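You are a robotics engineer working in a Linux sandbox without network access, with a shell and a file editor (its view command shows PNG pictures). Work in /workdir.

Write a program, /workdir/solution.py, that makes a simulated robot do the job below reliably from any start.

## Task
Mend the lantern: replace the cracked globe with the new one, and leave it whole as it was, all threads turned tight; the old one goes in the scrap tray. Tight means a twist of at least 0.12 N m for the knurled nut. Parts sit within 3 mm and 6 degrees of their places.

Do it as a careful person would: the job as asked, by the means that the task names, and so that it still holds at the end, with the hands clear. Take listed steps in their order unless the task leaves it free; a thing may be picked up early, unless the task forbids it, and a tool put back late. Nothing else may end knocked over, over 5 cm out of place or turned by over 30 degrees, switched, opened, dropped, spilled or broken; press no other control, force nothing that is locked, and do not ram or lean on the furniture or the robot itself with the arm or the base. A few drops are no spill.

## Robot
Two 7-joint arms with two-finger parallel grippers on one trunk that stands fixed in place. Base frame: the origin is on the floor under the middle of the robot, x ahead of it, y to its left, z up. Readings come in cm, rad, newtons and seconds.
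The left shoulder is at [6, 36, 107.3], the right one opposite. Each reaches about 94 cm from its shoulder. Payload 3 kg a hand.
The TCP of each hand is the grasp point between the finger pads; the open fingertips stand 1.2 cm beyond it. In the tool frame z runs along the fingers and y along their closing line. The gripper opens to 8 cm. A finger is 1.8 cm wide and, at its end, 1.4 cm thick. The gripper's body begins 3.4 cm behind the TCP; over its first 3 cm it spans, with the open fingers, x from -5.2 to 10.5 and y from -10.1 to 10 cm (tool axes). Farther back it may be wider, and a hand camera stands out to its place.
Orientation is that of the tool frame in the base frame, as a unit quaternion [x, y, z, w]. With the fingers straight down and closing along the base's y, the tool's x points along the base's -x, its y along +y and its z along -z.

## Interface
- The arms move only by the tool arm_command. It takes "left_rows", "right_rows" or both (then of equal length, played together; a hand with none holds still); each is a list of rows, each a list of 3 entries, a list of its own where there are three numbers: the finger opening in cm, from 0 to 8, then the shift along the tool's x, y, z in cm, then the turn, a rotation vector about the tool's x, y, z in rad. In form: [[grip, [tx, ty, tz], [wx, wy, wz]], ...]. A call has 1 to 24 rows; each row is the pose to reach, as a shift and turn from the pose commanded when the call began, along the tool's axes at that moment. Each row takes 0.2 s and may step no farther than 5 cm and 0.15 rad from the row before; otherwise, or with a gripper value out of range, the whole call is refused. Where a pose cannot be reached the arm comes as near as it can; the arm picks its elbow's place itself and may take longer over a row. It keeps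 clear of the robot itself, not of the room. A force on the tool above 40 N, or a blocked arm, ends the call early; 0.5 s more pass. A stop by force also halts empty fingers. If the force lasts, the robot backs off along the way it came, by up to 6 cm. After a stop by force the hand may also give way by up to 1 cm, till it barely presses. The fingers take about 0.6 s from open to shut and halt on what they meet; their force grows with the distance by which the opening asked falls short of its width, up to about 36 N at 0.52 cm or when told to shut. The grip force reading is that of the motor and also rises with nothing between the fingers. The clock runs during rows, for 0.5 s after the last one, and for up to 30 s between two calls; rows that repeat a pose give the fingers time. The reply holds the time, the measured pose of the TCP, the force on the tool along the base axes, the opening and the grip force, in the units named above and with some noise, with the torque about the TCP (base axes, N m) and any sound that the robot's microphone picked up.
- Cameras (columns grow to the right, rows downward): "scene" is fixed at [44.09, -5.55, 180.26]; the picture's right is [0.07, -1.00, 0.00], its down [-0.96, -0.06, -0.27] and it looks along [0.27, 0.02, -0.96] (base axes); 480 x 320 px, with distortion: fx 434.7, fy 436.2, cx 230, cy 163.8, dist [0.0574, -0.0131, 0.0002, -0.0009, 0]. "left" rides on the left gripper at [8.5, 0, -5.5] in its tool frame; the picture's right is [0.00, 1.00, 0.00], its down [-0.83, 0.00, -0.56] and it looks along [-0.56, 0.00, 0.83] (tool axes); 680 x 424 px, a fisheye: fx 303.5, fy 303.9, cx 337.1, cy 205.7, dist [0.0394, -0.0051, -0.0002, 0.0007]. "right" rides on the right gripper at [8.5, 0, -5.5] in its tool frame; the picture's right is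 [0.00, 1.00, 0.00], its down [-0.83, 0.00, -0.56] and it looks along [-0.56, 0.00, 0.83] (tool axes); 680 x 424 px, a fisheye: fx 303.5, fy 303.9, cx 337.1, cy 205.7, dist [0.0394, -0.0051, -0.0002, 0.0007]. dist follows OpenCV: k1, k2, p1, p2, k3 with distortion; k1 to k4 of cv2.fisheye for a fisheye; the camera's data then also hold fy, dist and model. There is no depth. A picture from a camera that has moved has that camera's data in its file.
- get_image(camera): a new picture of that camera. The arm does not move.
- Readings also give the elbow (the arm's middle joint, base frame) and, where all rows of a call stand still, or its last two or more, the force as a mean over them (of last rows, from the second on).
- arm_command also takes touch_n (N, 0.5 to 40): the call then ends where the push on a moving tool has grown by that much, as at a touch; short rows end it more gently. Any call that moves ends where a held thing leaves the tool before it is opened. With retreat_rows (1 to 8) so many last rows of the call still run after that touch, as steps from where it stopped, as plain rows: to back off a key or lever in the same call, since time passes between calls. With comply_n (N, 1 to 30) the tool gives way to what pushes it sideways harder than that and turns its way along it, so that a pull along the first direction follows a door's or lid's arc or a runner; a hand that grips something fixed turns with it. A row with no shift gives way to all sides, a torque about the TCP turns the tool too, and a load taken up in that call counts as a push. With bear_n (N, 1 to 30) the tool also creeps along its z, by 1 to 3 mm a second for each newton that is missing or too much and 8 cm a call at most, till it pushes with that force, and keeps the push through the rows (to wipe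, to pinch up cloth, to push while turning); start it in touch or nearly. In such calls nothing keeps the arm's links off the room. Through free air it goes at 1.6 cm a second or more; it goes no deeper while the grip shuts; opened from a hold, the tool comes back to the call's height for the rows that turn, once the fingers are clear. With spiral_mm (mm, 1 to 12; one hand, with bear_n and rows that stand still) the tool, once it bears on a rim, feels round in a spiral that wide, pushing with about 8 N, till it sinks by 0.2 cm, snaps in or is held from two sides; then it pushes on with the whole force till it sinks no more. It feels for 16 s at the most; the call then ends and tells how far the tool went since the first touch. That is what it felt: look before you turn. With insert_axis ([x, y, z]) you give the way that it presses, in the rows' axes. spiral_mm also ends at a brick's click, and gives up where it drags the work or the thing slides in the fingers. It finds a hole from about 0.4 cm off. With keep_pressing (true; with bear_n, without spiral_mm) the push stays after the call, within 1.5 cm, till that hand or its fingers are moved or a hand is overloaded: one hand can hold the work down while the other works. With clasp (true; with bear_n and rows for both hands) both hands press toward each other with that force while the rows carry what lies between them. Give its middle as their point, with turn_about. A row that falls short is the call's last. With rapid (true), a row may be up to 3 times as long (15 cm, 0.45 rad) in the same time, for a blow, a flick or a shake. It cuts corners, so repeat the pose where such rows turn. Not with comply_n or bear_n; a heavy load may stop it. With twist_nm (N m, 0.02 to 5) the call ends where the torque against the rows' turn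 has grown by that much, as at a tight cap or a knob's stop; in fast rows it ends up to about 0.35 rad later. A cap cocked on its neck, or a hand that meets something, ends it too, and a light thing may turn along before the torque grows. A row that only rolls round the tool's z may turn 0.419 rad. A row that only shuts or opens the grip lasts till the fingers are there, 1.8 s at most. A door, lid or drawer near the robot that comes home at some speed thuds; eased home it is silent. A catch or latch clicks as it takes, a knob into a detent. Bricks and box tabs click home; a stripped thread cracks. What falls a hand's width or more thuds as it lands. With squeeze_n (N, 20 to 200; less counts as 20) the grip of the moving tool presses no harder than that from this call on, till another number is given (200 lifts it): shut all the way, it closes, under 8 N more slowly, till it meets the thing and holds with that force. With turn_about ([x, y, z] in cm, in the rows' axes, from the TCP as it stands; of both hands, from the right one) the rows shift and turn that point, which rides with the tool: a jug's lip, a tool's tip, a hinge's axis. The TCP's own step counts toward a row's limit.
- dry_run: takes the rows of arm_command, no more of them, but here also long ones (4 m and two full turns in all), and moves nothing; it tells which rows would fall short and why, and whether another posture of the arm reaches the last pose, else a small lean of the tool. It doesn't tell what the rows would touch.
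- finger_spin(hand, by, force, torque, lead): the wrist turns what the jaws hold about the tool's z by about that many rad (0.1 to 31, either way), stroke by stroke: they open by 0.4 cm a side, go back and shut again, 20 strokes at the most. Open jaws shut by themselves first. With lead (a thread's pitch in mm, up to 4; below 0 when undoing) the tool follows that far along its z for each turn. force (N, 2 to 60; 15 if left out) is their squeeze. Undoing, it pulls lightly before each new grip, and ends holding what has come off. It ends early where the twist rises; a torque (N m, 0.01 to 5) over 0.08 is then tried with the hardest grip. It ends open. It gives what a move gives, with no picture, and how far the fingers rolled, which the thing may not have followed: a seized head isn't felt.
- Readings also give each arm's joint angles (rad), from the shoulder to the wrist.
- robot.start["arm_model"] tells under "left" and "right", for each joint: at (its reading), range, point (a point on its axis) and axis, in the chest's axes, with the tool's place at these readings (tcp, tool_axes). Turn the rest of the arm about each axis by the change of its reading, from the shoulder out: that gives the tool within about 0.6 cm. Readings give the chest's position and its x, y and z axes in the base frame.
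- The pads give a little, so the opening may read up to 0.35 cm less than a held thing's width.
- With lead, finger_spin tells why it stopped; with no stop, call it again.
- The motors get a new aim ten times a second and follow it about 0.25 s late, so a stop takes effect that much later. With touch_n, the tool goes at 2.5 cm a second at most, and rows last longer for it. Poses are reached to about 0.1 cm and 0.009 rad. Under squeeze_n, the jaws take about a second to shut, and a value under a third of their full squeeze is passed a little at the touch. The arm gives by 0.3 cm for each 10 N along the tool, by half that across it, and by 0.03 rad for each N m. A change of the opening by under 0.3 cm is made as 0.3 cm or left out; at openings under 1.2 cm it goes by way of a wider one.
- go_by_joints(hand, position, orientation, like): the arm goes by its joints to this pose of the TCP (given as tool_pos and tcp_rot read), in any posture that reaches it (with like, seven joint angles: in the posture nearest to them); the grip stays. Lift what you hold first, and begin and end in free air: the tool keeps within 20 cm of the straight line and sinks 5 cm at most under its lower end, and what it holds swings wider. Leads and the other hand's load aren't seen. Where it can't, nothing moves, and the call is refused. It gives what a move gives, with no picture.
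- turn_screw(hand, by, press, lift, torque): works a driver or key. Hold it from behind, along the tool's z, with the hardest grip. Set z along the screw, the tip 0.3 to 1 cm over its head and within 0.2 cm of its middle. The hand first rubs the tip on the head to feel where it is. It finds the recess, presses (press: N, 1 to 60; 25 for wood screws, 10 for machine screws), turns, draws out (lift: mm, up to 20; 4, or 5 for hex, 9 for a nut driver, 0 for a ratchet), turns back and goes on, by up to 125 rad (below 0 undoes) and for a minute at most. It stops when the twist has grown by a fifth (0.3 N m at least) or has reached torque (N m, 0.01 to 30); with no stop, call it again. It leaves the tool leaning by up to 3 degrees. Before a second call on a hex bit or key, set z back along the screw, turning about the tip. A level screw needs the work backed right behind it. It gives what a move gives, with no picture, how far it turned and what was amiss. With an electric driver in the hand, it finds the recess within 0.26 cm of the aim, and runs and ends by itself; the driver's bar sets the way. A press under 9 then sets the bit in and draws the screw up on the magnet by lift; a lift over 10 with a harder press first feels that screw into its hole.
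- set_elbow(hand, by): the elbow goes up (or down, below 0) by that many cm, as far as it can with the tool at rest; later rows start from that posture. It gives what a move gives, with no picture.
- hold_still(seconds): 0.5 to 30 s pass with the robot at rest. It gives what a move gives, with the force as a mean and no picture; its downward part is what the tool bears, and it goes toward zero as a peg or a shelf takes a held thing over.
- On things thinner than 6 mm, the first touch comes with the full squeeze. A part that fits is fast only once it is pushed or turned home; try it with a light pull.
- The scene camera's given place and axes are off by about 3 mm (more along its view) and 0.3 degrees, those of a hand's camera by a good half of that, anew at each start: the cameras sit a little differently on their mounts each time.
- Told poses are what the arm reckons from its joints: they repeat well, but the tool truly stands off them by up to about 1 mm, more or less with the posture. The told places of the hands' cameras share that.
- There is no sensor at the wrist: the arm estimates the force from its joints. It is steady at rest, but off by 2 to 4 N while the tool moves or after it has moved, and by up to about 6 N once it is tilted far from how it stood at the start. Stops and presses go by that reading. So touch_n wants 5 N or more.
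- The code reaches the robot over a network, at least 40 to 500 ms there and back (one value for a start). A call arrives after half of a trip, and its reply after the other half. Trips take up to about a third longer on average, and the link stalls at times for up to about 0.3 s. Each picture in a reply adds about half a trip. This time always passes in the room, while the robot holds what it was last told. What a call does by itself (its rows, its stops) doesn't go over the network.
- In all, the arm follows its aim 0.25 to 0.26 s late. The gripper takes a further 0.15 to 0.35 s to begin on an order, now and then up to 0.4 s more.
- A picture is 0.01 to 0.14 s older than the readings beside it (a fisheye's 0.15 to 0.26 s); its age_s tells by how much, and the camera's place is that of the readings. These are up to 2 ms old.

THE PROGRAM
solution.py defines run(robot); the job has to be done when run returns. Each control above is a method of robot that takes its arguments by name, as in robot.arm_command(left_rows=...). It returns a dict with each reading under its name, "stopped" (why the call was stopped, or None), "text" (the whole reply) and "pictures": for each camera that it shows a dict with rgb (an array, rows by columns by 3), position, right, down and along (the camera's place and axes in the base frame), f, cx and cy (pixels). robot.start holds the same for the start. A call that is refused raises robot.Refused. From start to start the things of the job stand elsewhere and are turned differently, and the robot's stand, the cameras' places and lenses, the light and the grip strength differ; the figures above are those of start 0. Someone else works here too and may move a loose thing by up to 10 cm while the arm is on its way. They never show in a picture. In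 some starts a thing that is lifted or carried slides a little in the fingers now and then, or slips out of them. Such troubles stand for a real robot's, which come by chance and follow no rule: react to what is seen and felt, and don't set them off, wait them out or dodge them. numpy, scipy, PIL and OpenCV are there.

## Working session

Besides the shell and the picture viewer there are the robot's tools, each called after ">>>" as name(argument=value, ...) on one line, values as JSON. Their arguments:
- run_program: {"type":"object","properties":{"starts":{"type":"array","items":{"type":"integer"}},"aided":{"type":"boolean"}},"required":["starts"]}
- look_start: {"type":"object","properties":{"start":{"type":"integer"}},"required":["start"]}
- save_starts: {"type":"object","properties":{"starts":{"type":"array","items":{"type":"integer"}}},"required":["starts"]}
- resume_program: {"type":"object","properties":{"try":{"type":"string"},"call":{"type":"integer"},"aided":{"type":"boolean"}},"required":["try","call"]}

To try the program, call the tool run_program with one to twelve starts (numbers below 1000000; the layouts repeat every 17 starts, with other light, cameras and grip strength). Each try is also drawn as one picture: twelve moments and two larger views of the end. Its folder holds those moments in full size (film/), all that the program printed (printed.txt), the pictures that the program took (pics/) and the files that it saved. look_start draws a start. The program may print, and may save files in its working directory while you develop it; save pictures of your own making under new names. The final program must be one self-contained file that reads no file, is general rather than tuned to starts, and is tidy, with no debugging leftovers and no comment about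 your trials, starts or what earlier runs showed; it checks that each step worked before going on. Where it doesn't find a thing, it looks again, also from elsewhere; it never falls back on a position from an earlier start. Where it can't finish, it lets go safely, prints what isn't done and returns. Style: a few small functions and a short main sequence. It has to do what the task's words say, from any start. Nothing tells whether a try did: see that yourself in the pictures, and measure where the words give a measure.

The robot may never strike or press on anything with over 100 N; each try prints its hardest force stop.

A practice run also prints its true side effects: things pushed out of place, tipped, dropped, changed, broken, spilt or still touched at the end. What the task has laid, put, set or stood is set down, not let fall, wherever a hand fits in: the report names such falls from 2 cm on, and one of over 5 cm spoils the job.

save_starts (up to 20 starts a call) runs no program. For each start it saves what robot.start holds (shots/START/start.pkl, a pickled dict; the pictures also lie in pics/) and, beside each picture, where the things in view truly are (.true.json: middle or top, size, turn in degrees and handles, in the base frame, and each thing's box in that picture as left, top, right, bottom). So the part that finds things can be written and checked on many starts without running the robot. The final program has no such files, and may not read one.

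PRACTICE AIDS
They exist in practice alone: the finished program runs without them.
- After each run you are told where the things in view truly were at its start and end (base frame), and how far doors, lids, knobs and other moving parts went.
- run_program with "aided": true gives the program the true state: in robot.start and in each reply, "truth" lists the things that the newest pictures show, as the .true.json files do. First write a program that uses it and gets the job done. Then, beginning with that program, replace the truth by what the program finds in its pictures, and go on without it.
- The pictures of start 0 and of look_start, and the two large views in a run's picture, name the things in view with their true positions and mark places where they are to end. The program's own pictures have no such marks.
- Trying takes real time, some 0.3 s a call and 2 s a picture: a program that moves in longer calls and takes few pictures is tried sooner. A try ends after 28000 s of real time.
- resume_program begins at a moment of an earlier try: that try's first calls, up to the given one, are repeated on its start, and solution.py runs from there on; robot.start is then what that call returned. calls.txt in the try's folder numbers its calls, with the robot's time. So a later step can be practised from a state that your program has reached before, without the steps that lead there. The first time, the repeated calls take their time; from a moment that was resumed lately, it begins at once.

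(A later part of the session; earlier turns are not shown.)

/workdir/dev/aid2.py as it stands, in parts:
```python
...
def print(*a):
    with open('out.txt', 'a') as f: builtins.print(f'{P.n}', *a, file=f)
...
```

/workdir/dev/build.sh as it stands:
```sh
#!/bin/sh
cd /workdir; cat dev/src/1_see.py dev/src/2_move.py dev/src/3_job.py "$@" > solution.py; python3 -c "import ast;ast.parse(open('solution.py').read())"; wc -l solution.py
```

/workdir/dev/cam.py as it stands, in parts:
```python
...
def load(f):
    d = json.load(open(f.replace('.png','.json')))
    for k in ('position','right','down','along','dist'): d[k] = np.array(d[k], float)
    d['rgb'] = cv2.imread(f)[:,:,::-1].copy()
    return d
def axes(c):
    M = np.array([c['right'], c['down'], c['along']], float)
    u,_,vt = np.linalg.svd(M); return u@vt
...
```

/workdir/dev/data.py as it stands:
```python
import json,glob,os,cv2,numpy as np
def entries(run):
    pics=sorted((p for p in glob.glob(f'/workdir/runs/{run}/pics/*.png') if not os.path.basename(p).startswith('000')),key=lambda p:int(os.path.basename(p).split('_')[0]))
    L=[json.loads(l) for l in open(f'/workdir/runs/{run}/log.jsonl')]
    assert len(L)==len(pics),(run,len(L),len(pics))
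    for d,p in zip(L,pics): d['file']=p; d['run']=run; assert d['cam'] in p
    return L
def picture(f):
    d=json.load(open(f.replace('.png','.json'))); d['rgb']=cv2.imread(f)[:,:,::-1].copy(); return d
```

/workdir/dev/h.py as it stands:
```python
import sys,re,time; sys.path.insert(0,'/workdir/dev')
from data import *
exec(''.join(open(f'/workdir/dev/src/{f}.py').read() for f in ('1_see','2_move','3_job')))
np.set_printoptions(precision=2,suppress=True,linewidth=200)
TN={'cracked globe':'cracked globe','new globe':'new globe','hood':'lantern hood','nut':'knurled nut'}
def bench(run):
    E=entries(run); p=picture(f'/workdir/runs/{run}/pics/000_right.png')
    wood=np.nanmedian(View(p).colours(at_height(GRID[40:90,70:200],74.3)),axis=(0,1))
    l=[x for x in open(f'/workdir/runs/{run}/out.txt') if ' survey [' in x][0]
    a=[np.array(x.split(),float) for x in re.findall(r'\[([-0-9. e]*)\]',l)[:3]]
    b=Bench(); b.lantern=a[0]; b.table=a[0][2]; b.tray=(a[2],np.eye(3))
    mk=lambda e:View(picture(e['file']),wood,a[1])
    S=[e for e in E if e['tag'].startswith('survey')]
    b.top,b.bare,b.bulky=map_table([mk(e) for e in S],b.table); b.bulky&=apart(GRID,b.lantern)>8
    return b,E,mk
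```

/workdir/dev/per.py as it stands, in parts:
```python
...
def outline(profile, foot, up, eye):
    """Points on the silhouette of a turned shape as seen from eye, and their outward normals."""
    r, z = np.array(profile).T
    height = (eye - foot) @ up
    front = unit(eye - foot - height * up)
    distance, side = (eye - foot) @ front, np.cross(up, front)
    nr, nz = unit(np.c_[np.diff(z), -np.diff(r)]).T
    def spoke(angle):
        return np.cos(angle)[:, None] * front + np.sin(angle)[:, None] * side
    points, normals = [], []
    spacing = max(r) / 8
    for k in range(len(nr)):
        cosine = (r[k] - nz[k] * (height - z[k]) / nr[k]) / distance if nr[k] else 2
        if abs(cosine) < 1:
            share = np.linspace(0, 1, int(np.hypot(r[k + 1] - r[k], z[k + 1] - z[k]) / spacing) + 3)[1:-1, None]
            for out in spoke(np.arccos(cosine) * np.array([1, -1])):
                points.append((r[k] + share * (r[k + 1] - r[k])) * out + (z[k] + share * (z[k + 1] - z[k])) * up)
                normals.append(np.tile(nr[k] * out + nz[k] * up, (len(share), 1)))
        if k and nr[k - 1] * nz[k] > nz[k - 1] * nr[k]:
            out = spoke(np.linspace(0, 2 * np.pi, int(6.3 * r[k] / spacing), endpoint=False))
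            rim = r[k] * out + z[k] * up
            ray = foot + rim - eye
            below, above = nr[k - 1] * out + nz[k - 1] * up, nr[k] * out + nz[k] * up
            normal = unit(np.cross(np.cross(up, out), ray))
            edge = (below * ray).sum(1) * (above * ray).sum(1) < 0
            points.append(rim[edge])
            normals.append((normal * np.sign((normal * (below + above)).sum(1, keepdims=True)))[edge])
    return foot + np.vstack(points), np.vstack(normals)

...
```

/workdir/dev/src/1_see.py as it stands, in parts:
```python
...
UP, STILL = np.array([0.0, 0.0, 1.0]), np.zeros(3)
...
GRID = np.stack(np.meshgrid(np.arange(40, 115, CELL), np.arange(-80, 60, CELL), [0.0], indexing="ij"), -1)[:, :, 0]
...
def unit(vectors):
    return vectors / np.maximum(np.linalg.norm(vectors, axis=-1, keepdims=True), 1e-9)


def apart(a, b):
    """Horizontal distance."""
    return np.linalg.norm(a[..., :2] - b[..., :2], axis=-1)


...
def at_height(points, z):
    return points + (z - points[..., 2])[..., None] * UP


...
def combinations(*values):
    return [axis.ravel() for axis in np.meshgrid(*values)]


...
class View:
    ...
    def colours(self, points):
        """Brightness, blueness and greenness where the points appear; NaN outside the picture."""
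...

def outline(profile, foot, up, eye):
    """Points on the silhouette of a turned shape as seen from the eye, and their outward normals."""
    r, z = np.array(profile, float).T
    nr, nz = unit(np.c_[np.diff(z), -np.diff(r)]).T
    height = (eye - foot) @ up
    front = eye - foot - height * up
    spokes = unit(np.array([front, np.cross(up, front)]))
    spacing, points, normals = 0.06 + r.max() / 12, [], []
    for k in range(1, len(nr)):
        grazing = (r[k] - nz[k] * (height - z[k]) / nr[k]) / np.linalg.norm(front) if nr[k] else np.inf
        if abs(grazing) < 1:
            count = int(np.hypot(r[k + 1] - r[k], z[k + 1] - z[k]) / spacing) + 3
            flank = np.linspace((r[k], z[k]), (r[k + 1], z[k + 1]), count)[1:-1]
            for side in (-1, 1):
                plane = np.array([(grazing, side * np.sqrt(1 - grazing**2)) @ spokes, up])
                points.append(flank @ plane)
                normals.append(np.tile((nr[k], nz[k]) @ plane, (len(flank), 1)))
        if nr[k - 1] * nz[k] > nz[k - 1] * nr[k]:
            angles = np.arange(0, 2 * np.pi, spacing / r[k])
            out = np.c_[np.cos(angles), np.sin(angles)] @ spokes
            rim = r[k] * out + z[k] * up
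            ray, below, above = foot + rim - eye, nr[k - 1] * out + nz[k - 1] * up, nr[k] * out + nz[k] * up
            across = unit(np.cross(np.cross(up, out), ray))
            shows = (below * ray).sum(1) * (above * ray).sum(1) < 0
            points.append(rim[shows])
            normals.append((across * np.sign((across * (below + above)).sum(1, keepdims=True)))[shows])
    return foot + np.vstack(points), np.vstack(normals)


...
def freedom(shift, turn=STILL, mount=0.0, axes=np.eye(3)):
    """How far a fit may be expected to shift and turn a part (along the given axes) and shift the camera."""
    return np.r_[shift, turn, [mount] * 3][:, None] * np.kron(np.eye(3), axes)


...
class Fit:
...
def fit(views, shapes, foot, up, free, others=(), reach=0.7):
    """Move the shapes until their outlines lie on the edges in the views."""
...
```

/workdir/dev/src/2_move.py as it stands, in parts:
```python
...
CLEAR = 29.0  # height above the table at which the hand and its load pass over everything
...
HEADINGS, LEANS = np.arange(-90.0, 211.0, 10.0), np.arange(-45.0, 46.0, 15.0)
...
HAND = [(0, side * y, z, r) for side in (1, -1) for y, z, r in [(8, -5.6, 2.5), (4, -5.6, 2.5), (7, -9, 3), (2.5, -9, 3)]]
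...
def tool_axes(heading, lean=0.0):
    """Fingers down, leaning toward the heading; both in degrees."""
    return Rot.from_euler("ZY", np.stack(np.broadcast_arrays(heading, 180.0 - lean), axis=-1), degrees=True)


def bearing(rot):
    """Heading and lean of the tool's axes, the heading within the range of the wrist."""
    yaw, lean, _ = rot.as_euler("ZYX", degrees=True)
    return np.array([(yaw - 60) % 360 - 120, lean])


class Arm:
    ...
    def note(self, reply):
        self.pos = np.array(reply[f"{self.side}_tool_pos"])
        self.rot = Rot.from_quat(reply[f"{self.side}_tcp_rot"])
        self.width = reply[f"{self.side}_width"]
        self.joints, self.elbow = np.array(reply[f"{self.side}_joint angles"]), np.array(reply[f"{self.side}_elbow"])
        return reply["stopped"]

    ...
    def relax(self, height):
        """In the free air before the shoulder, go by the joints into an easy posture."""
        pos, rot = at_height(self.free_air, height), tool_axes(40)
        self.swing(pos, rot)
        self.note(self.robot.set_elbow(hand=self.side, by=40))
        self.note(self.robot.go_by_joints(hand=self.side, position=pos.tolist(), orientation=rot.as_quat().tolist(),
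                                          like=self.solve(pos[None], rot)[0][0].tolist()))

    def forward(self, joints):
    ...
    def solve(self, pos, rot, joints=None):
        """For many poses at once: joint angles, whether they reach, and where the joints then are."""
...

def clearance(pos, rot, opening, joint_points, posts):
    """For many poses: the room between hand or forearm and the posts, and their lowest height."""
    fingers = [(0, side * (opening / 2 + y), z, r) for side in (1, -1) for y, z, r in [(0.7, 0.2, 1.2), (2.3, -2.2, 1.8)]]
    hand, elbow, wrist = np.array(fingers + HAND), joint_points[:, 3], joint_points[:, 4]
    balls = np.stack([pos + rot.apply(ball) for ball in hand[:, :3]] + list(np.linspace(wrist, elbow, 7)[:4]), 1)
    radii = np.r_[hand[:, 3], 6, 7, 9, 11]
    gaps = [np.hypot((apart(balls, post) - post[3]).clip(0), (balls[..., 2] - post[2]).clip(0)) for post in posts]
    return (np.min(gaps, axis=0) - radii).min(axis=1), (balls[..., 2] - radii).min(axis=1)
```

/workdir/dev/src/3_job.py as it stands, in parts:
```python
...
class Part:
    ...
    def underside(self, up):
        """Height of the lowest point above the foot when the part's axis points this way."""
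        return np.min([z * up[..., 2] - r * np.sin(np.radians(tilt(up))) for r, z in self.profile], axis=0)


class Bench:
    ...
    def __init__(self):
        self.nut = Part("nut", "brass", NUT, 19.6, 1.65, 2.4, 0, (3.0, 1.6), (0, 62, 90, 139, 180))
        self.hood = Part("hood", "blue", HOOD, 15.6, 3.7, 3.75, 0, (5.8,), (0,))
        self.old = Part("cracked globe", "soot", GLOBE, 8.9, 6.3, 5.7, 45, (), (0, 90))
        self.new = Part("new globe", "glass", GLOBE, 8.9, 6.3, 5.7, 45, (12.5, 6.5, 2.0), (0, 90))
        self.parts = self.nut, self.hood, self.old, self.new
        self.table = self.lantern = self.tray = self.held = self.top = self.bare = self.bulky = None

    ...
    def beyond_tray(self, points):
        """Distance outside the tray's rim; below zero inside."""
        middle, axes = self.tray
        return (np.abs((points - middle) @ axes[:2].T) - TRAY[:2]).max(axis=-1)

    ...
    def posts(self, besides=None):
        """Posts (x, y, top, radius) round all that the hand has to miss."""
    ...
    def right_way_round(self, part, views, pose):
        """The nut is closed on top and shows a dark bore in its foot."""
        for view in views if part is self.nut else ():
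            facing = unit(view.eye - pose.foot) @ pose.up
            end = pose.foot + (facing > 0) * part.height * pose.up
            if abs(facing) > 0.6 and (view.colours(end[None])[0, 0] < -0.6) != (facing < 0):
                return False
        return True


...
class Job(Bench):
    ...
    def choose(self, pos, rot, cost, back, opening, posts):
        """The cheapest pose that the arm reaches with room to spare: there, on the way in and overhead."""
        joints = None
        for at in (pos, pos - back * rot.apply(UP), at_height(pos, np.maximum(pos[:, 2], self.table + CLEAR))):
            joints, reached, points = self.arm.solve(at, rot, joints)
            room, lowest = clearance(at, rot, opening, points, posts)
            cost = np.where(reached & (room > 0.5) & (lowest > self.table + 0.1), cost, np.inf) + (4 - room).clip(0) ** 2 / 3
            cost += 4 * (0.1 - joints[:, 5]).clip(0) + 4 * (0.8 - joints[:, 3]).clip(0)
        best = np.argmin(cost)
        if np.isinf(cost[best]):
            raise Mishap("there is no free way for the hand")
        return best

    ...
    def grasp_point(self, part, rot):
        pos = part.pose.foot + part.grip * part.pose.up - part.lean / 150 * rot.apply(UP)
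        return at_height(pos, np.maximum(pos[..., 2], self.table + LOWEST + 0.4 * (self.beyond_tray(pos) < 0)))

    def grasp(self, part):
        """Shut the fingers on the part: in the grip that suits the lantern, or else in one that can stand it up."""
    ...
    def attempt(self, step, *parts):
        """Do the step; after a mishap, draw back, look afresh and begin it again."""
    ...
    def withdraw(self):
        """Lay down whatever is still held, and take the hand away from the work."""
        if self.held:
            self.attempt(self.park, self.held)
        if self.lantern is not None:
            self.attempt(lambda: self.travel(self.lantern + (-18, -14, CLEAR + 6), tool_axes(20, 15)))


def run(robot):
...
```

```bash
cd /workdir; ls shots/3 shots/3/pics; cat shots/3/pics/*scene.true.json | head -c 2500; echo; python3 - <<'E'
import json,glob
for s in range(17):
    T={}
    for f in glob.glob(f'/workdir/shots/{s}/pics/*.true.json'):
        d=json.load(open(f))
        d=d if isinstance(d,list) else d.get('things',d)
        for t in d:
            if 'centre' in t: T[t['name']]=t['centre']
    print(s,{k:v[:2] for k,v in T.items() if k not in('lantern hood','knurled nut','cracked globe')})
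E
```

```text
shots/3:
pics
start.pkl

shots/3/pics:
000_left.json
000_left.png
000_left.true.json
000_right.json
000_right.png
000_right.true.json
000_scene.json
000_scene.png
000_scene.true.json
{"time_s": 0.0, "things": [{"name": "new globe", "centre": [72.0, -7.7, 77.7], "size": [5.8, 5.8, 7.5], "yaw": -69.0, "tilt": 0, "foot_top_z": [74.0, 81.5], "box": [234, 152, 256, 180]}, {"name": "lantern hood", "centre": [73.0, -19.0, 91.6], "size": [10.0, 10.0, 4.0], "yaw": -90.0, "tilt": 0, "foot_top_z": [89.6, 93.6], "handles": [[73.0, -19.0, 92.7]], "box": [268, 156, 311, 198]}, {"name": "knurled nut", "centre": [73.0, -19.0, 94.7], "size": [2.5, 2.5, 2.1], "yaw": -90.0, "tilt": 0, "foot_top_z": [93.6, 95.7], "box": [287, 165, 299, 178]}, {"name": "cracked globe", "centre": [73.0, -19.0, 86.6], "size": [5.8, 5.8, 7.5], "yaw": -90.0, "tilt": 0, "foot_top_z": [82.9, 90.4]}, {"name": "scrap tray", "top": [73.0, 17.0, 74.4], "size": [16.4, 12.4], "yaw": -90.0}, {"name": "gas lantern valve knob", "centre": [68.4, -19.0, 81.2], "handles": [[68.3, -19.0, 81.2]], "moves": "turns", "axis": [-1.0, 0.0, 0.0], "pivot": [70.4, -19.0, 81.2], "now": 0.0, "shut_open": [0.0, 180.0], "box": [270, 194, 280, 204]}]}
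0 {'new globe': [68.1, -4.5], 'scrap tray': [73.0, 17.0], 'gas lantern valve knob': [68.4, -19.0]}
1 {'new globe': [74.3, 1.4], 'gas lantern valve knob': [68.4, -14.0], 'gas lantern': [73.0, -14.0], 'scrap tray': [73.0, 22.0]}
2 {'new globe': [72.2, 2.1], 'gas lantern valve knob': [68.4, -14.0], 'gas lantern': [73.0, -14.0]}
3 {'new globe': [72.0, -7.7], 'gas lantern valve knob': [68.4, -19.0]}
4 {'new globe': [67.1, 1.0], 'scrap tray': [73.0, 17.0], 'gas lantern valve knob': [68.4, -19.0]}
5 {'new globe': [62.0, -2.6], 'gas lantern valve knob': [68.4, -19.0]}
6 {'new globe': [69.5, 2.5], 'scrap tray': [78.0, 22.0]}
7 {'new globe': [77.8, 5.0], 'gas lantern valve knob': [68.4, -9.0], 'scrap tray': [73.0, 27.0]}
8 {'new globe': [84.3, -10.3], 'scrap tray': [73.0, 12.0]}
9 {'new globe': [78.0, -3.0], 'gas lantern valve knob': [68.4, -19.0]}
10 {'new globe': [73.4, -3.7], 'gas lantern valve knob': [68.4, -24.0]}
11 {'new globe': [74.4, -0.3], 'scrap tray': [78.0, 22.0], 'gas lantern valve knob': [73.4, -14.0]}
12 {'new globe': [88.7, -13.3], 'gas lantern valve knob': [73.4, -24.0]}
13 {'new globe': [75.7, -15.0], 'gas lantern valve knob': [68.4, -29.0], 'gas lantern': [73.0, -29.0]}
14 {'new globe': [74.0, -6.8], 'gas lantern valve knob': [68.4, -19.0], 'scrap tray': [73.0, 17.0], 'gas lantern': [73.0, -19.0]}
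15 {'new globe': [77.2, 1.0], 'gas lantern valve knob': [68.4, -19.0], 'gas lantern': [73.0, -19.0]}
16 {'new globe': [78.9, -4.8], 'gas lantern valve knob': [73.4, -19.0]}
```

View /workdir/start0/pics/000_scene.png

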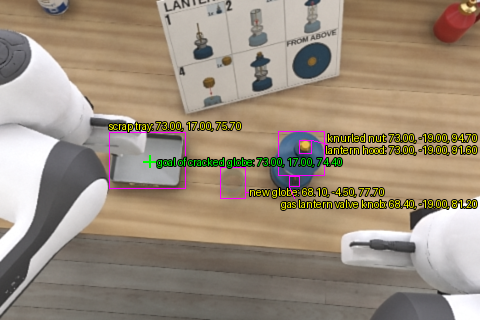

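```bash
mkdir -p /tmp/v; cat > /tmp/v/f1.py <<'E'
exec(open('/workdir/dev/h.py').read())
import pickle
class R:
    def __init__(s,st): s.start=pickle.load(open(f'/workdir/shots/{st}/start.pkl','rb'))
class Done(Exception): pass
def mkjob(run):
    b,E,mk=bench(run); j=Job(R(run.split('start')[1]))
    for k in ('lantern','table','tray','top','bare','bulky'): setattr(j,k,getattr(b,k))
    return j,E,mk
def try_grasp(j,part):
    out={}
    def travel(pos,rot): out['b']=bearing(rot); raise Done
    j.travel=travel
    try: j.grasp(part)
    except Done: return out['b']
    except Mishap: return None
if __name__=='__main__':
    j,E,mk=mkjob(sys.argv[1]); c=np.array(E[-1]['T']['new globe']['centre']); c=np.array([e for e in E if 'new globe' in e['T']][0]['T']['new globe']['centre'])
    print(sys.argv[1],c,j.lantern,j.tray[0])
    for dx in range(9,-10,-3):
        row=[]
        for dy in range(9,-10,-3):
            p=at_height(c+(dx,dy,0),j.table); j.new.pose=Fit(p,UP)
            if apart(p,j.lantern)<8.5 or j.beyond_tray(p)<3 or j.bulky[int((p[0]-40)*2),int((p[1]+80)*2)]: row.append('    .    '); continue
            r=try_grasp(j,j.new); row.append('   ---   ' if r is None else '%4d,%3d '%tuple(np.round(r)))
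        print('%5.1f'%(c[0]+dx),''.join(row))
E
cd /tmp/v; nproc; for r in 026_start12 026_start8 020_start7 012_start13; do (timeout 500 python3 f1.py $r > f1_$r.txt 2>&1 &) ; done; sleep 100; cat f1_*.txt
```

```text
2
Traceback (most recent call last):
  File "/tmp/v/f1.py", line 18, in <module>
    j,E,mk=mkjob(sys.argv[1]); c=np.array(E[-1]['T']['new globe']['centre']); c=np.array([e for e in E if 'new globe' in e['T']][0]['T']['new globe']['centre'])
           ~~~~~^^^^^^^^^^^^^
  File "/tmp/v/f1.py", line 7, in mkjob
    b,E,mk=bench(run); j=Job(R(run.split('start')[1]))
           ~~~~~^^^^^
  File "<string>", line 9, in bench
IndexError: list index out of range
020_start7 [77.8  5.  77.7] [73.05 -9.01 73.95] [73.   27.5  73.95]
 86.8    ---      ---      ---      ---      ---    -20, 45    ---   
 83.8    ---      ---      0, 45    0, 45  -10, 45    ---      ---   
 80.8   50, 45    0, 45  -10, 45  -30, 45  -40, 45    0, 15    ---   
 77.8   10, 45    0, 45  -10, 45  -30, 45  -40, 45    ---       .    
 74.8    0, 45    0, 45  -10, 45  -30, 45  -50, 45     .        .    
 71.8  -10, 45    0, 45  -10, 45  -20, 45  -40, 45     .        .    
 68.8  -30, 45  -20, 45  -10, 45  -10, 45  -30, 45  -30, 45     .    
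026_start12 [ 88.7 -13.3  77.7] [ 78.04 -24.06  73.85] [78.   12.   73.85]
 97.7     .        .        .        .        .        .        .    
 94.7    ---      ---      ---      ---      ---      ---      ---   
 91.7    ---     10, 45  -10, 45  -10, 45  -20, 45    ---      ---   
 88.7  -10, 45  -10, 45  -30, 45  -40, 45    0, 30    ---      ---   
 85.7  -10, 45  -10, 45  -40, 45  -50, 45  -60, 45    ---       .    
 82.7  -10, 45  -20, 45  -30, 45  -60, 45  -70, 30     .        .    
 79.7  -10, 45  -20, 45  -30, 45  -60, 45     .        .        .    
026_start8 [ 84.3 -10.3  77.7] [ 73.02 -24.09  73.86] [73.   12.   73.86]
 93.3     .        .       ---      ---      ---      ---      ---   
 90.3    ---      ---     10, 45    0, 45    0, 30    ---      ---   
 87.3   10, 45   10, 45    0, 45  -10, 45  -20, 45  -30, 45  -40, 30 
 84.3  -10, 45  -10, 45  -10, 45  -30, 45  -40, 45  -60, 45    ---   
 81.3  -40, 45  -10, 45  -20, 45  -40, 45  -60, 45  -70, 45  -10,  0 
 78.3   60, 45  -10, 45  -20, 45  -40, 45  -60, 45  -60, 45     .    
 75.3    0, 45  -10, 45  -20, 45  -30, 45  -60, 45     .        .    
```

```bash
cd /workdir/runs; python3 - <<'E'
import json,glob,numpy as np,os
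for f in sorted(glob.glob('0*/log.jsonl')):
    L=[json.loads(l) for l in open(f)]
    out=[]
    for name,short in (('new globe','new globe'),('knurled nut','nut'),('lantern hood','hood'),('scrap tray','tray'),('gas lantern','lantern')):
        prev=None; heldsince=False
        for e in L:
            T=e['T']
            if isinstance(T,list): T={t['name']:t for t in T}
            if e.get('held')==short: heldsince=True
            if name in T and 'centre' in T[name]:
                c=np.array(T[name]['centre'])
                if prev is not None and np.linalg.norm(c-prev)>2.5 and c[2]<80 and prev[2]<80 and abs(c[2]-prev[2])<0.15 and not heldsince: out.append((short,e['n'],e.get('tag','')[-30:],prev[:2].tolist(),c[:2].tolist()))
                if e.get('held')!=short and (prev is None or np.linalg.norm(c-prev)>0.01): heldsince=False
                prev=c
    print(os.path.dirname(f),out)
E
```

```text
010_start12 []
011_start12 []
011_start3 []
011_start5 []
012_start0 [('nut', 198, 'nut:take0.0', [64.1, -38.0], [63.2, -44.8])]
012_start1 []
012_start10 []
012_start11 [('new globe', 106, 'new globe:take0.0', [74.4, -0.3], [79.2, -2.0])]
012_start13 [('nut', 196, 'nut:take0.0', [64.0, -48.0], [64.5, -54.1])]
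012_start14 []
012_start2 [('nut', 183, 'nut:take3.0', [64.0, -33.0], [72.4, -34.4])]
012_start4 []
012_start6 []
012_start7 []
012_start8 []
012_start9 [('new globe', 111, 'new globe:take0.0', [78.0, -3.0], [83.3, -5.0])]
013_start1 []
013_start27 []
013_start8 []
014_start25 []
015_start1 []
016_start1 []
017_start1 []
018_start1 [('nut', 244, 'install/fetch/take/grasp/track', [73.0, -34.9], [78.7, -33.3])]
019_start0 []
019_start12 []
019_start2 []
019_start3 []
019_start6 []
019_start8 []
020_start0 []
020_start12 []
020_start3 []
020_start4 []
020_start5 []
020_start6 []
020_start7 []
020_start9 [('new globe', 177, 'install/fetch/take/grasp/track', [78.0, -3.0], [83.8, -6.2])]
022_start12 []
022_start9 []
023_start12 []
023_start9 []
024_start0 [('nut', 136, 'fetch/take/grasp/track', [79.0, -38.0], [77.6, -31.5])]
024_start11 []
024_start6 []
024_start8 []
026_start0 []
026_start11 []
026_start12 []
026_start8 [('nut', 182, 'fetch/take/grasp/track', [60.5, -45.4], [56.6, -38.1])]
```

```bash
cat > /tmp/v/f2.py <<'E'
exec(open('/tmp/v/f1.py').read().split("if __name__")[0])
def why(j,part,p,leans=LEANS):
    part.pose=Fit(p,UP)
    heading,lean=combinations(HEADINGS,leans); rot=tool_axes(heading,lean); pos=j.grasp_point(part,rot); posts=j.posts(part)
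    joints=None; ok=np.ones(len(pos),bool); rooms=np.full(len(pos),99.); low=np.full(len(pos),999.)
    for at in (pos, pos - part.standoff * rot.apply(UP), at_height(pos, np.maximum(pos[:, 2], j.table + CLEAR))):
        joints, reached, points = j.arm.solve(at, rot, joints)
        room, lowest = clearance(at, rot, part.opening, points, posts); ok&=reached; rooms=np.minimum(rooms,room); low=np.minimum(low,lowest)
    ok2=ok&(low>j.table+0.1)
    if not ok2.any(): return 'reach'
    k=np.argmax(np.where(ok2,rooms,-99)); return 'room %.1f at (%d,%d) n=%d'%(rooms[k],heading[k],lean[k],ok2.sum())
for run,pts in (('020_start7',[(86.8,5),(83.8,14),(83.8,-1),(83.8,-4),(80.8,-4),(77.8,-1)]),('026_start12',[(94.7,-13),(91.7,-4),(91.7,-19),(88.7,-19.3),(88.7,-13.3),(85.7,-19.3)]),('026_start8',[(90.3,-1.3),(90.3,-16.3),(84.3,-19.3)])):
    j,E,mk=mkjob(run); print(run,j.lantern, 'card x min', GRID[j.bulky&(np.abs(GRID[...,1]-j.lantern[1]-15)<15)&(GRID[...,0]>80)][:,0].min())
    for p in pts:
        p=np.r_[p,j.table]; print(p,why(j,j.new,p),'| 60:',why(j,j.new,p,[60.]))
E
cd /tmp/v; python3 f2.py
```

```text
020_start7 [73.05 -9.01 73.95] card x min 90.0
[86.8   5.   73.95] reach | 60: reach
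[83.8  14.   73.95] reach | 60: reach
[83.8  -1.   73.95] room 0.1 at (170,-30) n=35 | 60: reach
[83.8  -4.   73.95] room -0.8 at (60,30) n=47 | 60: reach
[80.8  -4.   73.95] room 0.1 at (180,-15) n=73 | 60: reach
[77.8  -1.   73.95] room 0.1 at (130,-45) n=80 | 60: reach
026_start12 [ 78.04 -24.06  73.85] card x min 96.0
[ 94.7  -13.    73.85] reach | 60: reach
[91.7  -4.   73.85] reach | 60: reach
[ 91.7  -19.    73.85] room 0.1 at (160,-45) n=30 | 60: reach
[ 88.7  -19.3   73.85] room -0.2 at (180,-30) n=48 | 60: reach
[ 88.7  -13.3   73.85] room 1.7 at (140,-45) n=37 | 60: reach
[ 85.7  -19.3   73.85] room -0.1 at (180,-15) n=72 | 60: reach
026_start8 [ 73.02 -24.09  73.86] card x min 90.5
[90.3  -1.3  73.86] reach | 60: reach
[ 90.3  -16.3   73.86] room 0.0 at (160,-45) n=33 | 60: reach
[ 84.3  -19.3   73.86] room 0.4 at (110,-45) n=83 | 60: reach
```

```bash
cd /workdir/runs; cut -c1-220 026_start0/out.txt | grep -nE 'joints|no way|elbow|DROPTEST|drop:|fetch:|park:|choose (put|grasp)' | head -120; grep -n -B3 -A2 go_by 026_start0/calls.txt | cut -c1-250 | head -80
```

```text
8:33 choose grasp [ 72.92 -18.96  95.17] (0, 0)
22:122 choose put [ 71.84 -40.01  75.57] (10, 0)
26:131 choose grasp [ 71.92 -40.03  75.58] (0, 0)
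37:165 choose grasp [ 72.02 -39.99  75.58] (0, 0)
42:178 DROPTEST nut 0 True 30 calls
55:195 fetch: the nut is not to be seen
67:209 fetch: the nut is not to be seen
79:223 fetch: the nut is not to be seen
91:237 fetch: the nut is not to be seen
103:251 fetch: the nut is not to be seen
115:265 fetch: the nut is not to be seen
117:267 DROPTEST nut 1 False 85 calls
118:267 choose grasp [68.01 -4.51 80.54] (-20, 45)
123:282 drop: it found no way there; nothing moved
124:285 drop: it found no way there; nothing moved
125:288 drop: it found no way there; nothing moved
126:292 by joints travel/relax [ 56.   -35.99 105.92] [-2.2   0.21  2.24  2.25 -0.19  1.03 -0.55] [ 0.   -0.13  0.    2.25  0.    1.02 -0.7 ]
127:294 elbow off  22 [-0.02  0.21 -0.03  2.07  1.97  0.38 -2.2 ]
134:314 choose grasp [ 78.77 -37.47  77.12] (-160, -45)
139:329 DROPTEST new globe 0 True 32 calls
147:351 choose grasp [ 83.83 -37.3   77.15] (-161, -45)
152:366 DROPTEST new globe 1 True 32 calls
153:371 by joints travel/relax [ 56.   -35.99 105.92] [-0.92 -0.21  0.89  2.25  0.19  1.03 -0.83] [ 0.   -0.13  0.    2.25  0.    1.02 -0.7 ]
154:373 elbow off  25 [ 0.08  0.11 -0.14  2.2   2.02  0.4  -2.26]
161:393 choose grasp [ 73.54 -37.97  77.07] (-160, -45)
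162:401 by joints fetch/take/grasp/travel/relax [ 56.   -35.99 105.92] [-2.02  0.28  2.08  2.25 -0.28  1.05 -0.5 ] [ 0.   -0.13  0.    2.25  0.    1.02 -0.7 ]
167:415 DROPTEST new globe 2 True 39 calls
168:415 choose put [ 72.02 -40.04  80.54] (50, 45)
169:419 park: it found no way there; nothing moved
170:419 choose put [ 68.02 -40.04  80.54] (50, 45)
171:422 park: it found no way there; nothing moved
172:422 choose put [ 68.02 -40.04  80.54] (50, 45)
173:425 park: it found no way there; nothing moved
174:425 choose put [ 68.02 -40.04  80.54] (50, 45)
175:428 park: it found no way there; nothing moved
176:428 choose put [ 68.02 -40.04  80.54] (50, 45)
177:431 park: it found no way there; nothing moved
178:431 choose put [ 68.02 -40.04  80.54] (50, 45)
179:435 by joints park/put/travel/relax [ 56.   -35.99 105.92] [ 2.25  0.2  -2.28  2.24  0.18  1.03 -0.84] [ 0.   -0.13  0.    2.25  0.    1.02 -0.7 ]
289-289 596.7 s arm_command
290-290 599.3 s arm_command
291-291 600.4 s set_elbow
292:292 605.6 s go_by_joints
293-293 608.0 s arm_command
294-294 609.1 s arm_command
--
368-368 801.1 s arm_command
369-369 803.7 s arm_command
370-370 804.8 s set_elbow
371:371 807.2 s go_by_joints
372-372 809.6 s arm_command
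373-373 810.6 s arm_command
--
398-398 879.6 s arm_command
399-399 882.6 s arm_command
400-400 883.8 s set_elbow
401:401 888.4 s go_by_joints
402-402 891.4 s arm_command
403-403 895.0 s arm_command
--
432-432 971.3 s arm_command
433-433 973.3 s arm_command
434-434 974.4 s set_elbow
435:435 979.4 s go_by_joints
436-436 981.4 s arm_command
437-437 983.2 s arm_command
```

```bash
cat > /tmp/v/n1.py <<'E'
exec(open('/workdir/dev/h.py').read())
def crop(view,e,c,half=2.6,size=200):
    # rectified crop round the point
    d=unit(c-view.eye); r=unit(np.cross(d,-view.axes[1]))*-1; r=unit(view.axes[0]-d*(view.axes[0]@d)); dn=np.cross(d,r)
    g=np.linspace(-half,half,size); P=c+g[None,:,None]*r+g[:,None,None]*dn
    x,y,z=np.moveaxis((P-view.eye)@view.axes.T,-1,0); a=np.hypot(x,y)+1e-9; an=np.arctan2(a,z); L=view.lens
    s=an*np.polyval([*L['dist'][::-1],1],an**2)/a
    return cv2.remap(L['rgb'],(L['f']*x*s+L['cx']-.5).astype(np.float32),(L['fy']*y*s+L['cy']-.5).astype(np.float32),cv2.INTER_CUBIC)[:,:,::-1].copy()
if __name__=='__main__':
    rows=[]
    for run,lo,hi in (('026_start8',231,250),('026_start8',305,324),('026_start8',441,456),('026_start8',464,483),('026_start12',188,207),('026_start8',339,358)):
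        b,E,mk=bench(run); row=[]
        for e in [e for e in E if lo<=e['n']<=hi][:6]:
            t=e['T']['knurled nut']; im=crop(mk(e),e,np.array(t['centre'])); cv2.putText(im,f"{e['n']} t{t['tilt']}",(2,14),0,.5,(255,255,255)); row.append(im)
        row+=[np.zeros_like(row[0])]*(6-len(row)); rows.append(np.hstack(row))
    cv2.imwrite('/tmp/v/n1.png',np.vstack(rows))
E
cd /tmp/v; python3 n1.py
```

```text
(no output)
```

View /tmp/v/n1.png

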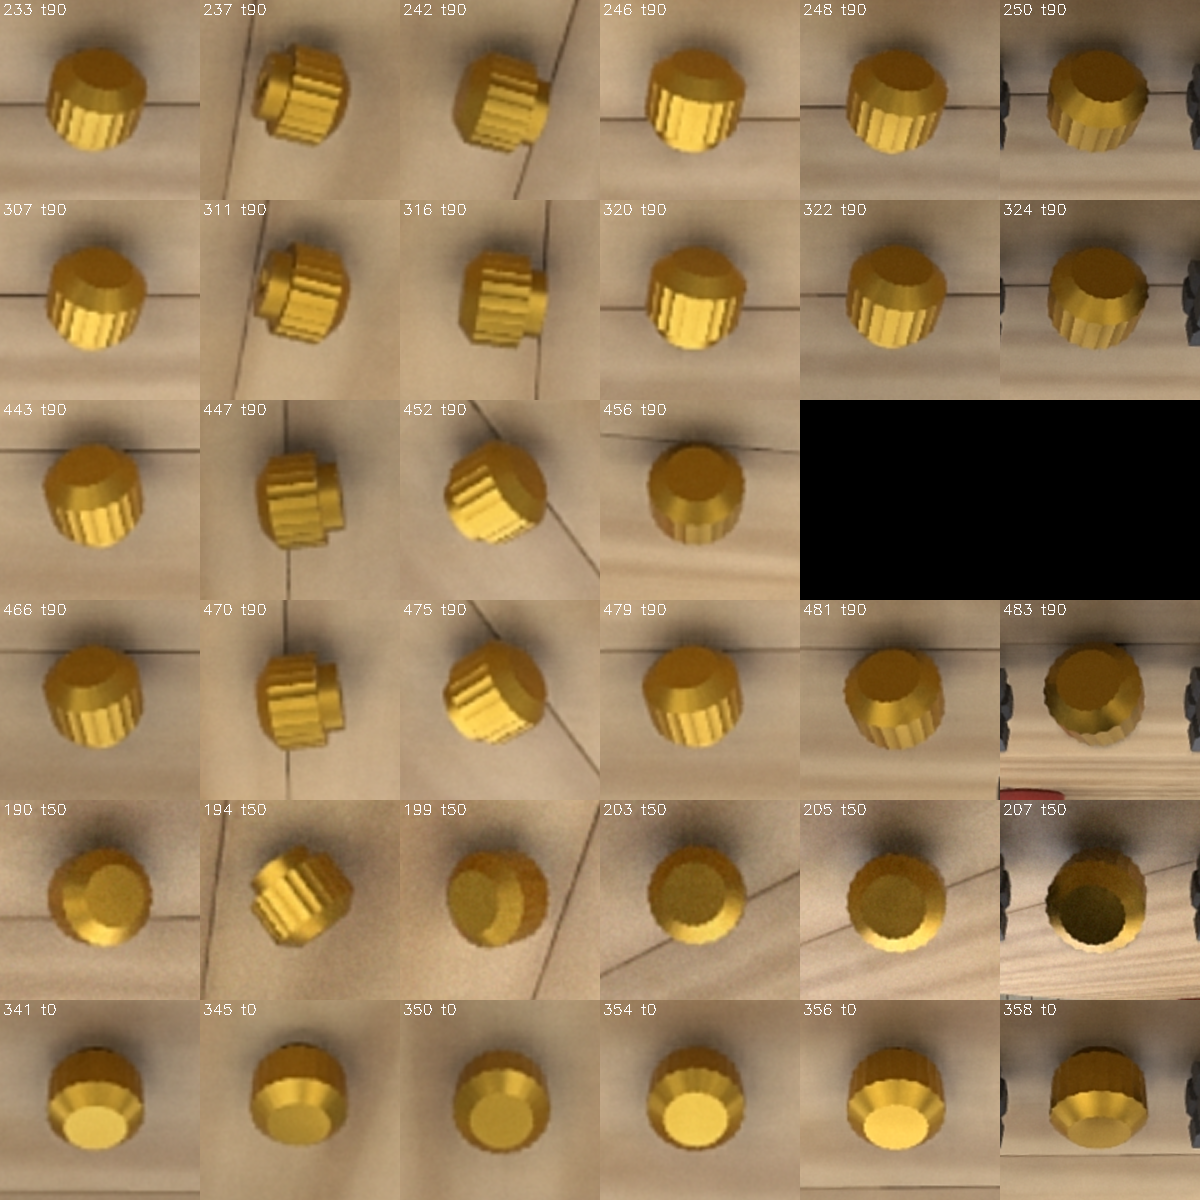

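```bash
cat > /tmp/v/n2.py <<'E'
exec(open('/workdir/dev/h.py').read())
import glob,os,pickle
def contrast(view,part,pose):
    facing=unit(view.eye-pose.foot)@pose.up; end=pose.foot+(facing>0)*part.height*pose.up
    side=unit(np.cross(pose.up,view.eye-end)); ring=np.array([side,-side,np.cross(side,pose.up),-np.cross(side,pose.up)])
    L=view.colours(end+0.6*np.vstack([STILL,ring]))[:,0]
    return facing,L[0],L[0]-np.median(L[1:])
res=[]
for run in sorted(map(os.path.basename,glob.glob('/workdir/runs/02[46]_*'))):
    b,E,mk=bench(run); part=b.nut; b.right_way_round=lambda *a:True
    C=[e for e in E if e['tag'].endswith('close_views')]
    for k in range(0,len(C)-2,3):
        e=C[k]; aim=np.array(e['pos'])+(7+2.5*part.radius)*Rot.from_quat(e['rot']).apply(UP); t=e['T']['knurled nut']
        if np.linalg.norm(aim-t['centre'])>1.5: continue
        V=[mk(x) for x in C[k:k+3]]; fits=[]
        angles=[(a,r) for r in (0,50,62,90,139,180) for a in (range(0,360,45) if r%180 else [0])]
        for (a,r),up in zip(angles,Rot.from_euler('ZY',angles,degrees=True).apply(UP)):
            f=fit(V,part.shapes,at_height(aim-part.height/2*up,b.table-part.underside(up)),up,freedom([1,1,.1],[0,0,.5]),(),0.72); fits.append((f.support,r,f))
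        fits.sort(key=lambda x:-x[0]); seen=[]; s=''
        for sup,r,f in fits:
            if all(f.up@u<0.99 for u in seen) and len(seen)<4: seen.append(f.up); s+=' | t%d az%d %.2f'%(r,np.degrees(np.arctan2(f.up[1],f.up[0])),sup)
        f=fits[0][2]
        print(run,e['n'],'true',t['tilt'],s,' '.join('(%.2f %.2f %.2f)'%contrast(v,part,f) for v in V),flush=True)
E
cd /tmp/v; python3 n2.py
```

```text
024_start0 146 true 0  | t180 az0 0.81 | t0 az0 0.77 | t90 az127 0.69 | t62 az143 0.67 (-0.69 0.38 0.00) (-0.69 -0.01 0.00) (-0.86 0.30 0.00)
024_start0 180 true 180  | t180 az0 0.73 | t62 az97 0.62 | t50 az-172 0.61 | t90 az128 0.60 (-0.69 -2.01 -2.32) (-0.69 -2.03 -2.09) (-0.86 -1.45 -1.56)
024_start11 156 true 0  | t180 az0 0.85 | t0 az0 0.84 | t90 az92 0.71 | t90 az-85 0.70 (-0.67 0.27 0.00) (-0.67 0.05 0.00) (-0.68 -0.06 0.00)
024_start11 190 true 180  | t180 az0 0.85 | t0 az0 0.68 | t90 az-2 0.63 | t90 az55 0.61 (-0.67 -2.02 -2.20) (-0.68 -2.10 -2.30) (-0.67 -2.03 -2.27)
024_start11 214 true 180  | t180 az0 0.83 | t0 az0 0.68 | t90 az-58 0.62 | t90 az56 0.62 (-0.67 -1.96 -2.11) (-0.68 -2.17 -2.40) (-0.67 -1.96 -2.30)
024_start11 238 true 180  | t180 az0 0.81 | t0 az0 0.68 | t90 az0 0.64 | t90 az-56 0.60 (-0.68 -2.08 -2.28) (-0.69 -2.17 -2.43) (-0.67 -1.68 -1.91)
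024_start11 262 true 180  | t180 az0 0.83 | t0 az0 0.67 | t90 az-60 0.64 | t90 az56 0.62 (-0.67 -1.70 -1.95) (-0.68 -2.12 -2.36) (-0.67 -2.02 -2.28)
024_start11 286 true 180  | t180 az0 0.83 | t0 az0 0.68 | t90 az0 0.63 | t90 az-57 0.61 (-0.68 -1.72 -2.00) (-0.68 -2.26 -2.47) (-0.68 -1.68 -2.00)
024_start11 310 true 180  | t180 az0 0.82 | t0 az0 0.67 | t90 az1 0.62 | t90 az-54 0.60 (-0.67 -2.27 -2.38) (-0.68 -2.04 -2.24) (-0.67 -1.94 -2.25)
024_start6 154 true 0  | t0 az0 0.80 | t180 az0 0.80 | t62 az95 0.69 | t90 az124 0.67 (0.76 0.30 0.01) (0.76 -0.03 0.01) (0.89 -0.12 -0.01)
024_start6 188 true 0  | t180 az0 0.81 | t0 az0 0.78 | t90 az123 0.69 | t62 az95 0.67 (-0.68 0.27 -0.01) (-0.69 -0.03 -0.01) (-0.69 -0.12 -0.01)
024_start8 154 true 90  | t90 az-8 0.83 | t0 az0 0.70 | t180 az0 0.68 | t90 az99 0.64 (-0.65 -1.67 -0.88) (0.26 -0.43 0.00) (0.00 -0.48 -0.02)
024_start8 193 true 50  | t50 az-177 0.82 | t62 az-176 0.76 | t0 az0 0.72 | t139 az47 0.71 (0.99 -0.23 0.01) (0.45 -0.55 -0.04) (0.58 -0.49 0.03)
024_start8 248 true 180  | t180 az0 0.80 | t90 az-7 0.70 | t90 az-134 0.66 | t0 az0 0.65 (-0.70 -1.88 -2.10) (-0.47 -1.36 -1.31) (-0.69 -2.06 -2.25)
024_start8 277 true 180  | t180 az0 0.81 | t90 az-130 0.73 | t90 az45 0.69 | t0 az0 0.66 (-0.47 -1.57 -1.54) (-0.69 -1.94 -2.09) (-0.48 -0.90 -0.83)
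024_start8 306 true 180  | t90 az123 0.29 | t90 az-56 0.29 | t180 az0 0.29 | t90 az-65 0.28 (0.86 -0.57 0.06) (0.40 -0.02 -0.01) (-0.17 -0.05 -0.01)
024_start8 345 true 180  | t180 az0 0.78 | t90 az-92 0.74 | t62 az85 0.69 | t0 az0 0.68 (-0.70 -1.82 -1.83) (-0.78 -0.20 -0.39) (-0.96 nan nan)
026_start0 156 true 0  | t180 az0 0.82 | t0 az0 0.77 | t62 az93 0.68 | t90 az92 0.67 (-0.69 0.34 0.00) (-0.69 0.06 -0.00) (-0.86 0.01 0.00)
026_start11 156 true 0  | t0 az0 0.76 | t180 az0 0.71 | t90 az-3 0.67 | t90 az-172 0.67 (0.74 0.20 -0.00) (0.54 0.04 0.04) (0.55 0.06 0.02)
026_start12 150 true 90  | t90 az84 0.82 | t180 az0 0.67 | t90 az-92 0.65 | t0 az0 0.63 (-0.01 -0.25 0.00) (-0.65 -1.73 -0.94) (0.53 -0.83 -0.02)
026_start12 190 true 50  | t50 az152 0.82 | t62 az140 0.80 | t90 az-130 0.71 | t90 az45 0.70 (0.94 -0.31 -0.02) (0.18 -0.26 -0.01) (0.80 -0.40 -0.01)
026_start12 217 true 50  | t50 az152 0.83 | t62 az141 0.80 | t90 az-131 0.72 | t90 az46 0.70 (0.94 -0.29 0.00) (0.18 -0.26 0.01) (0.80 -0.47 -0.01)
026_start12 244 true 50  | t50 az152 0.82 | t62 az140 0.79 | t90 az-129 0.71 | t90 az46 0.71 (0.94 -0.33 -0.01) (0.19 -0.21 0.02) (0.80 -0.45 0.00)
026_start12 269 true 50  | t62 az139 0.80 | t50 az152 0.79 | t90 az-132 0.73 | t90 az48 0.70 (0.82 -0.27 0.04) (-0.09 -0.01 0.17) (0.82 -0.47 0.01)
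026_start12 294 true 50  | t50 az153 0.80 | t62 az140 0.80 | t90 az-129 0.73 | t90 az49 0.69 (0.95 -0.28 -0.00) (0.20 -0.21 0.03) (0.80 -0.45 -0.00)
026_start8 167 true 180  | t180 az0 0.78 | t0 az0 0.62 | t90 az123 0.60 | t62 az129 0.58 (-0.70 -1.88 -2.24) (-0.69 -1.83 -1.96) (-0.70 -1.95 -1.94)
026_start8 193 true 180  | t180 az0 0.76 | t90 az96 0.60 | t0 az0 0.60 | t90 az-94 0.59 (-0.69 -1.93 -2.33) (-0.70 -2.04 -1.99) (-0.69 -1.76 -2.03)
026_start8 233 true 90  | t90 az169 0.79 | t0 az0 0.70 | t62 az-86 0.69 | t180 az0 0.67 (0.71 -0.71 -0.00) (-0.18 -0.59 -0.07) (0.29 -0.54 -0.04)
026_start8 267 true 180  | t180 az0 0.77 | t0 az0 0.64 | t139 az70 0.62 | t50 az-92 0.62 (-0.70 -2.00 -2.28) (-0.69 -1.57 -1.59) (-0.87 -1.48 -1.50)
026_start8 307 true 90  | t90 az170 0.77 | t0 az0 0.69 | t180 az0 0.68 | t90 az-8 0.65 (0.71 -0.60 -0.00) (-0.17 -0.49 -0.06) (0.16 -0.35 -0.00)
026_start8 341 true 0  | t180 az0 0.82 | t0 az0 0.78 | t62 az92 0.68 | t90 az92 0.66 (-0.69 0.22 -0.01) (-0.68 -0.09 0.01) (-0.86 -0.08 -0.01)
026_start8 375 true 0  | t180 az0 0.78 | t0 az0 0.77 | t90 az126 0.66 | t90 az-86 0.66 (-0.69 0.37 0.00) (-0.69 0.10 -0.00) (-0.70 0.07 -0.01)
026_start8 409 true 0  | t180 az0 0.81 | t0 az0 0.79 | t62 az95 0.68 | t90 az-87 0.66 (-0.69 0.23 -0.01) (-0.69 0.01 0.01) (-0.86 -0.07 -0.00)
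026_start8 443 true 90  | t90 az-170 0.82 | t90 az8 0.69 | t180 az0 0.68 | t0 az0 0.68 (0.71 -0.56 0.01) (-0.07 -0.35 -0.03) (0.49 -0.59 -0.02)
026_start8 466 true 90  | t90 az-170 0.82 | t90 az8 0.69 | t0 az0 0.68 | t180 az0 0.67 (0.71 -0.64 0.01) (-0.06 -0.29 -0.05) (0.49 -0.59 -0.04)
```

```bash
cd /workdir/dev; cp -r src /tmp/v/src_026; python3 - <<'E'
import re
p='src/3_job.py'; s=open(p).read()
def rep(a,b):
    global s
    assert s.count(a)==1,(s.count(a),a); s=s.replace(a,b)
rep("(0, 62, 90, 139, 180)","(0, 50, 90, 139, 180)")
rep("""            if abs(facing) > 0.6 and (view.colours(end[None])[0, 0] < -0.6) != (facing < 0):
""","""            middle, *ring = view.colours(end + 0.6 * np.array([STILL, *spokes(pose.up, view.eye - end), *-spokes(pose.up, view.eye - end)]))[:, 0]
            if abs(facing) > 0.6 and (middle < np.median(ring) - 0.35) != (facing < 0):
""")
rep("""            middle, *ring = view.colours(end + 0.6 * np.array([STILL, *spokes(pose.up, view.eye - end), *-spokes(pose.up, view.eye - end)]))[:, 0]
""","""            across = 0.6 * spokes(pose.up, view.eye - end)
            middle, *ring = view.colours(end + np.vstack([STILL, across, -across]))[:, 0]
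""")
rep("""            room, lowest = clearance(at, rot, opening, points, posts)
            cost = np.where(reached & (room > 0.5) & (lowest > self.table + 0.1), cost, np.inf) + (4 - room).clip(0) ** 2 / 3
""","""            cost = np.where(reached, cost, np.inf) + crowding(at, rot, opening, points, posts, self.table)
""")
rep("""        if self.lantern is not None:
            self.attempt(lambda: self.travel(self.lantern + (-18, -14, CLEAR + 6), tool_axes(20, 15)))
""","""        if self.lantern is not None:
            with suppress(Mishap, self.robot.Refused):
                self.travel(self.lantern + (-18, -14, CLEAR + 6), tool_axes(20, 15))
""")
open(p,'w').write(s)

p='src/1_see.py'; s=open(p).read()
rep('''def outline(profile, foot, up, eye):''','''def spokes(up, toward):
    """Two directions square to the axis and to each other, the first as near to the given one as it can be."""
    front = toward - (toward @ up) * up
    return unit(np.array([front, np.cross(up, front)]))


def outline(profile, foot, up, eye):''')
rep("""    height = (eye - foot) @ up
    front = eye - foot - height * up
    spokes = unit(np.array([front, np.cross(up, front)]))
""","""    level = spokes(up, eye - foot)
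    distance, height = (eye - foot) @ level[0] + 1e-9, (eye - foot) @ up
""")
rep("/ np.linalg.norm(front) if nr[k]","/ distance if nr[k]")
rep("np.sqrt(1 - grazing**2)) @ spokes, up])","np.sqrt(1 - grazing**2)) @ level, up])")
rep("np.sin(angles)] @ spokes","np.sin(angles)] @ level")
open(p,'w').write(s)

p='src/2_move.py'; s=open(p).read()
rep("""        self.note(self.robot.set_elbow(hand=self.side, by=40))
        self.note(self.robot.go_by_joints(hand=self.side, position=pos.tolist(), orientation=rot.as_quat().tolist(),
                                          like=self.solve(pos[None], rot)[0][0].tolist()))
""","""        goal = dict(position=pos.tolist(), orientation=rot.as_quat().tolist(), like=self.solve(pos[None], rot)[0][0].tolist())
        for _ in range(6):
            self.note(self.robot.set_elbow(hand=self.side, by=40))
            with suppress(self.robot.Refused):
                return self.note(self.robot.go_by_joints(hand=self.side, **goal))
""")
i=s.index("def clearance(")
s=s[:i]+'''def crowding(pos, rot, opening, joint_points, posts, table):
    """For many poses: a cost for coming near the posts, which is infinite if hand or forearm would touch anything."""
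    fingers = [(0, side * (opening / 2 + y), z, r) for side in (1, -1) for y, z, r in [(0.7, 0.2, 1.2), (2.3, -2.2, 1.8)]]
    hand, elbow, wrist = np.array(fingers + HAND), joint_points[:, 3], joint_points[:, 4]
    balls = np.stack([pos + rot.apply(ball) for ball in hand[:, :3]] + list(np.linspace(wrist, elbow, 7)[:4]), 1)
    radii, margins = np.r_[hand[:, 3], 6, 6, 6.5, 7], np.r_[[4] * len(hand), 4, 5, 6.5, 8]
    gaps = [np.hypot((apart(balls, post) - post[3]).clip(0), (balls[..., 2] - post[2]).clip(0)) for post in posts]
    room = np.min(gaps, axis=0) - radii
    free = (room > 0.5) & (balls[..., 2] - radii > table + 0.1)
    return np.where(free, (margins - room).clip(0) ** 2 / 3, np.inf).max(axis=1)
'''
open(p,'w').write(s)
E
./build.sh dev/aid2.py; cd /tmp/v; for r in 026_start12 020_start7; do (timeout 500 python3 f1.py $r > f1_$r.txt 2>&1 &) ; done; sleep 45; cat f1_026_start12.txt f1_020_start7.txt
```

```text
1015 solution.py
026_start12 [ 88.7 -13.3  77.7] [ 78.04 -24.06  73.85] [78.   12.   73.85]
 97.7     .        .        .        .        .        .        .    
 94.7    ---      ---      ---      ---      ---      ---      ---   
 91.7    ---     10, 45  -10, 45  -10, 45  -20, 45    ---      ---   
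 88.7  -10, 45  -10, 45  -30, 45  -40, 45    0, 30    ---      ---   
 85.7  -10, 45  -10, 45  -40, 45  -50, 45  -60, 45    ---       .    
 82.7  -10, 45  -20, 45  -30, 45  -60, 45  -70, 30     .        .    
 79.7  -10, 45  -20, 45  -30, 45  -60, 45     .        .        .    
020_start7 [77.8  5.  77.7] [73.05 -9.01 73.95] [73.   27.5  73.95]
 86.8    ---      ---      ---      ---      ---    -20, 45    ---   
 83.8    ---      ---      0, 45    0, 45  -10, 45    ---      ---   
 80.8   50, 45    0, 45  -10, 45  -30, 45  -40, 45    0, 15    ---   
 77.8   10, 45    0, 45  -10, 45  -30, 45  -40, 45    ---       .    
 74.8    0, 45    0, 45  -10, 45  -30, 45  -50, 45     .        .    
 71.8  -10, 45    0, 45  -10, 45  -20, 45  -40, 45     .        .    
 68.8  -30, 45  -20, 45  -10, 45  -10, 45  -30, 45  -30, 45     .    
```

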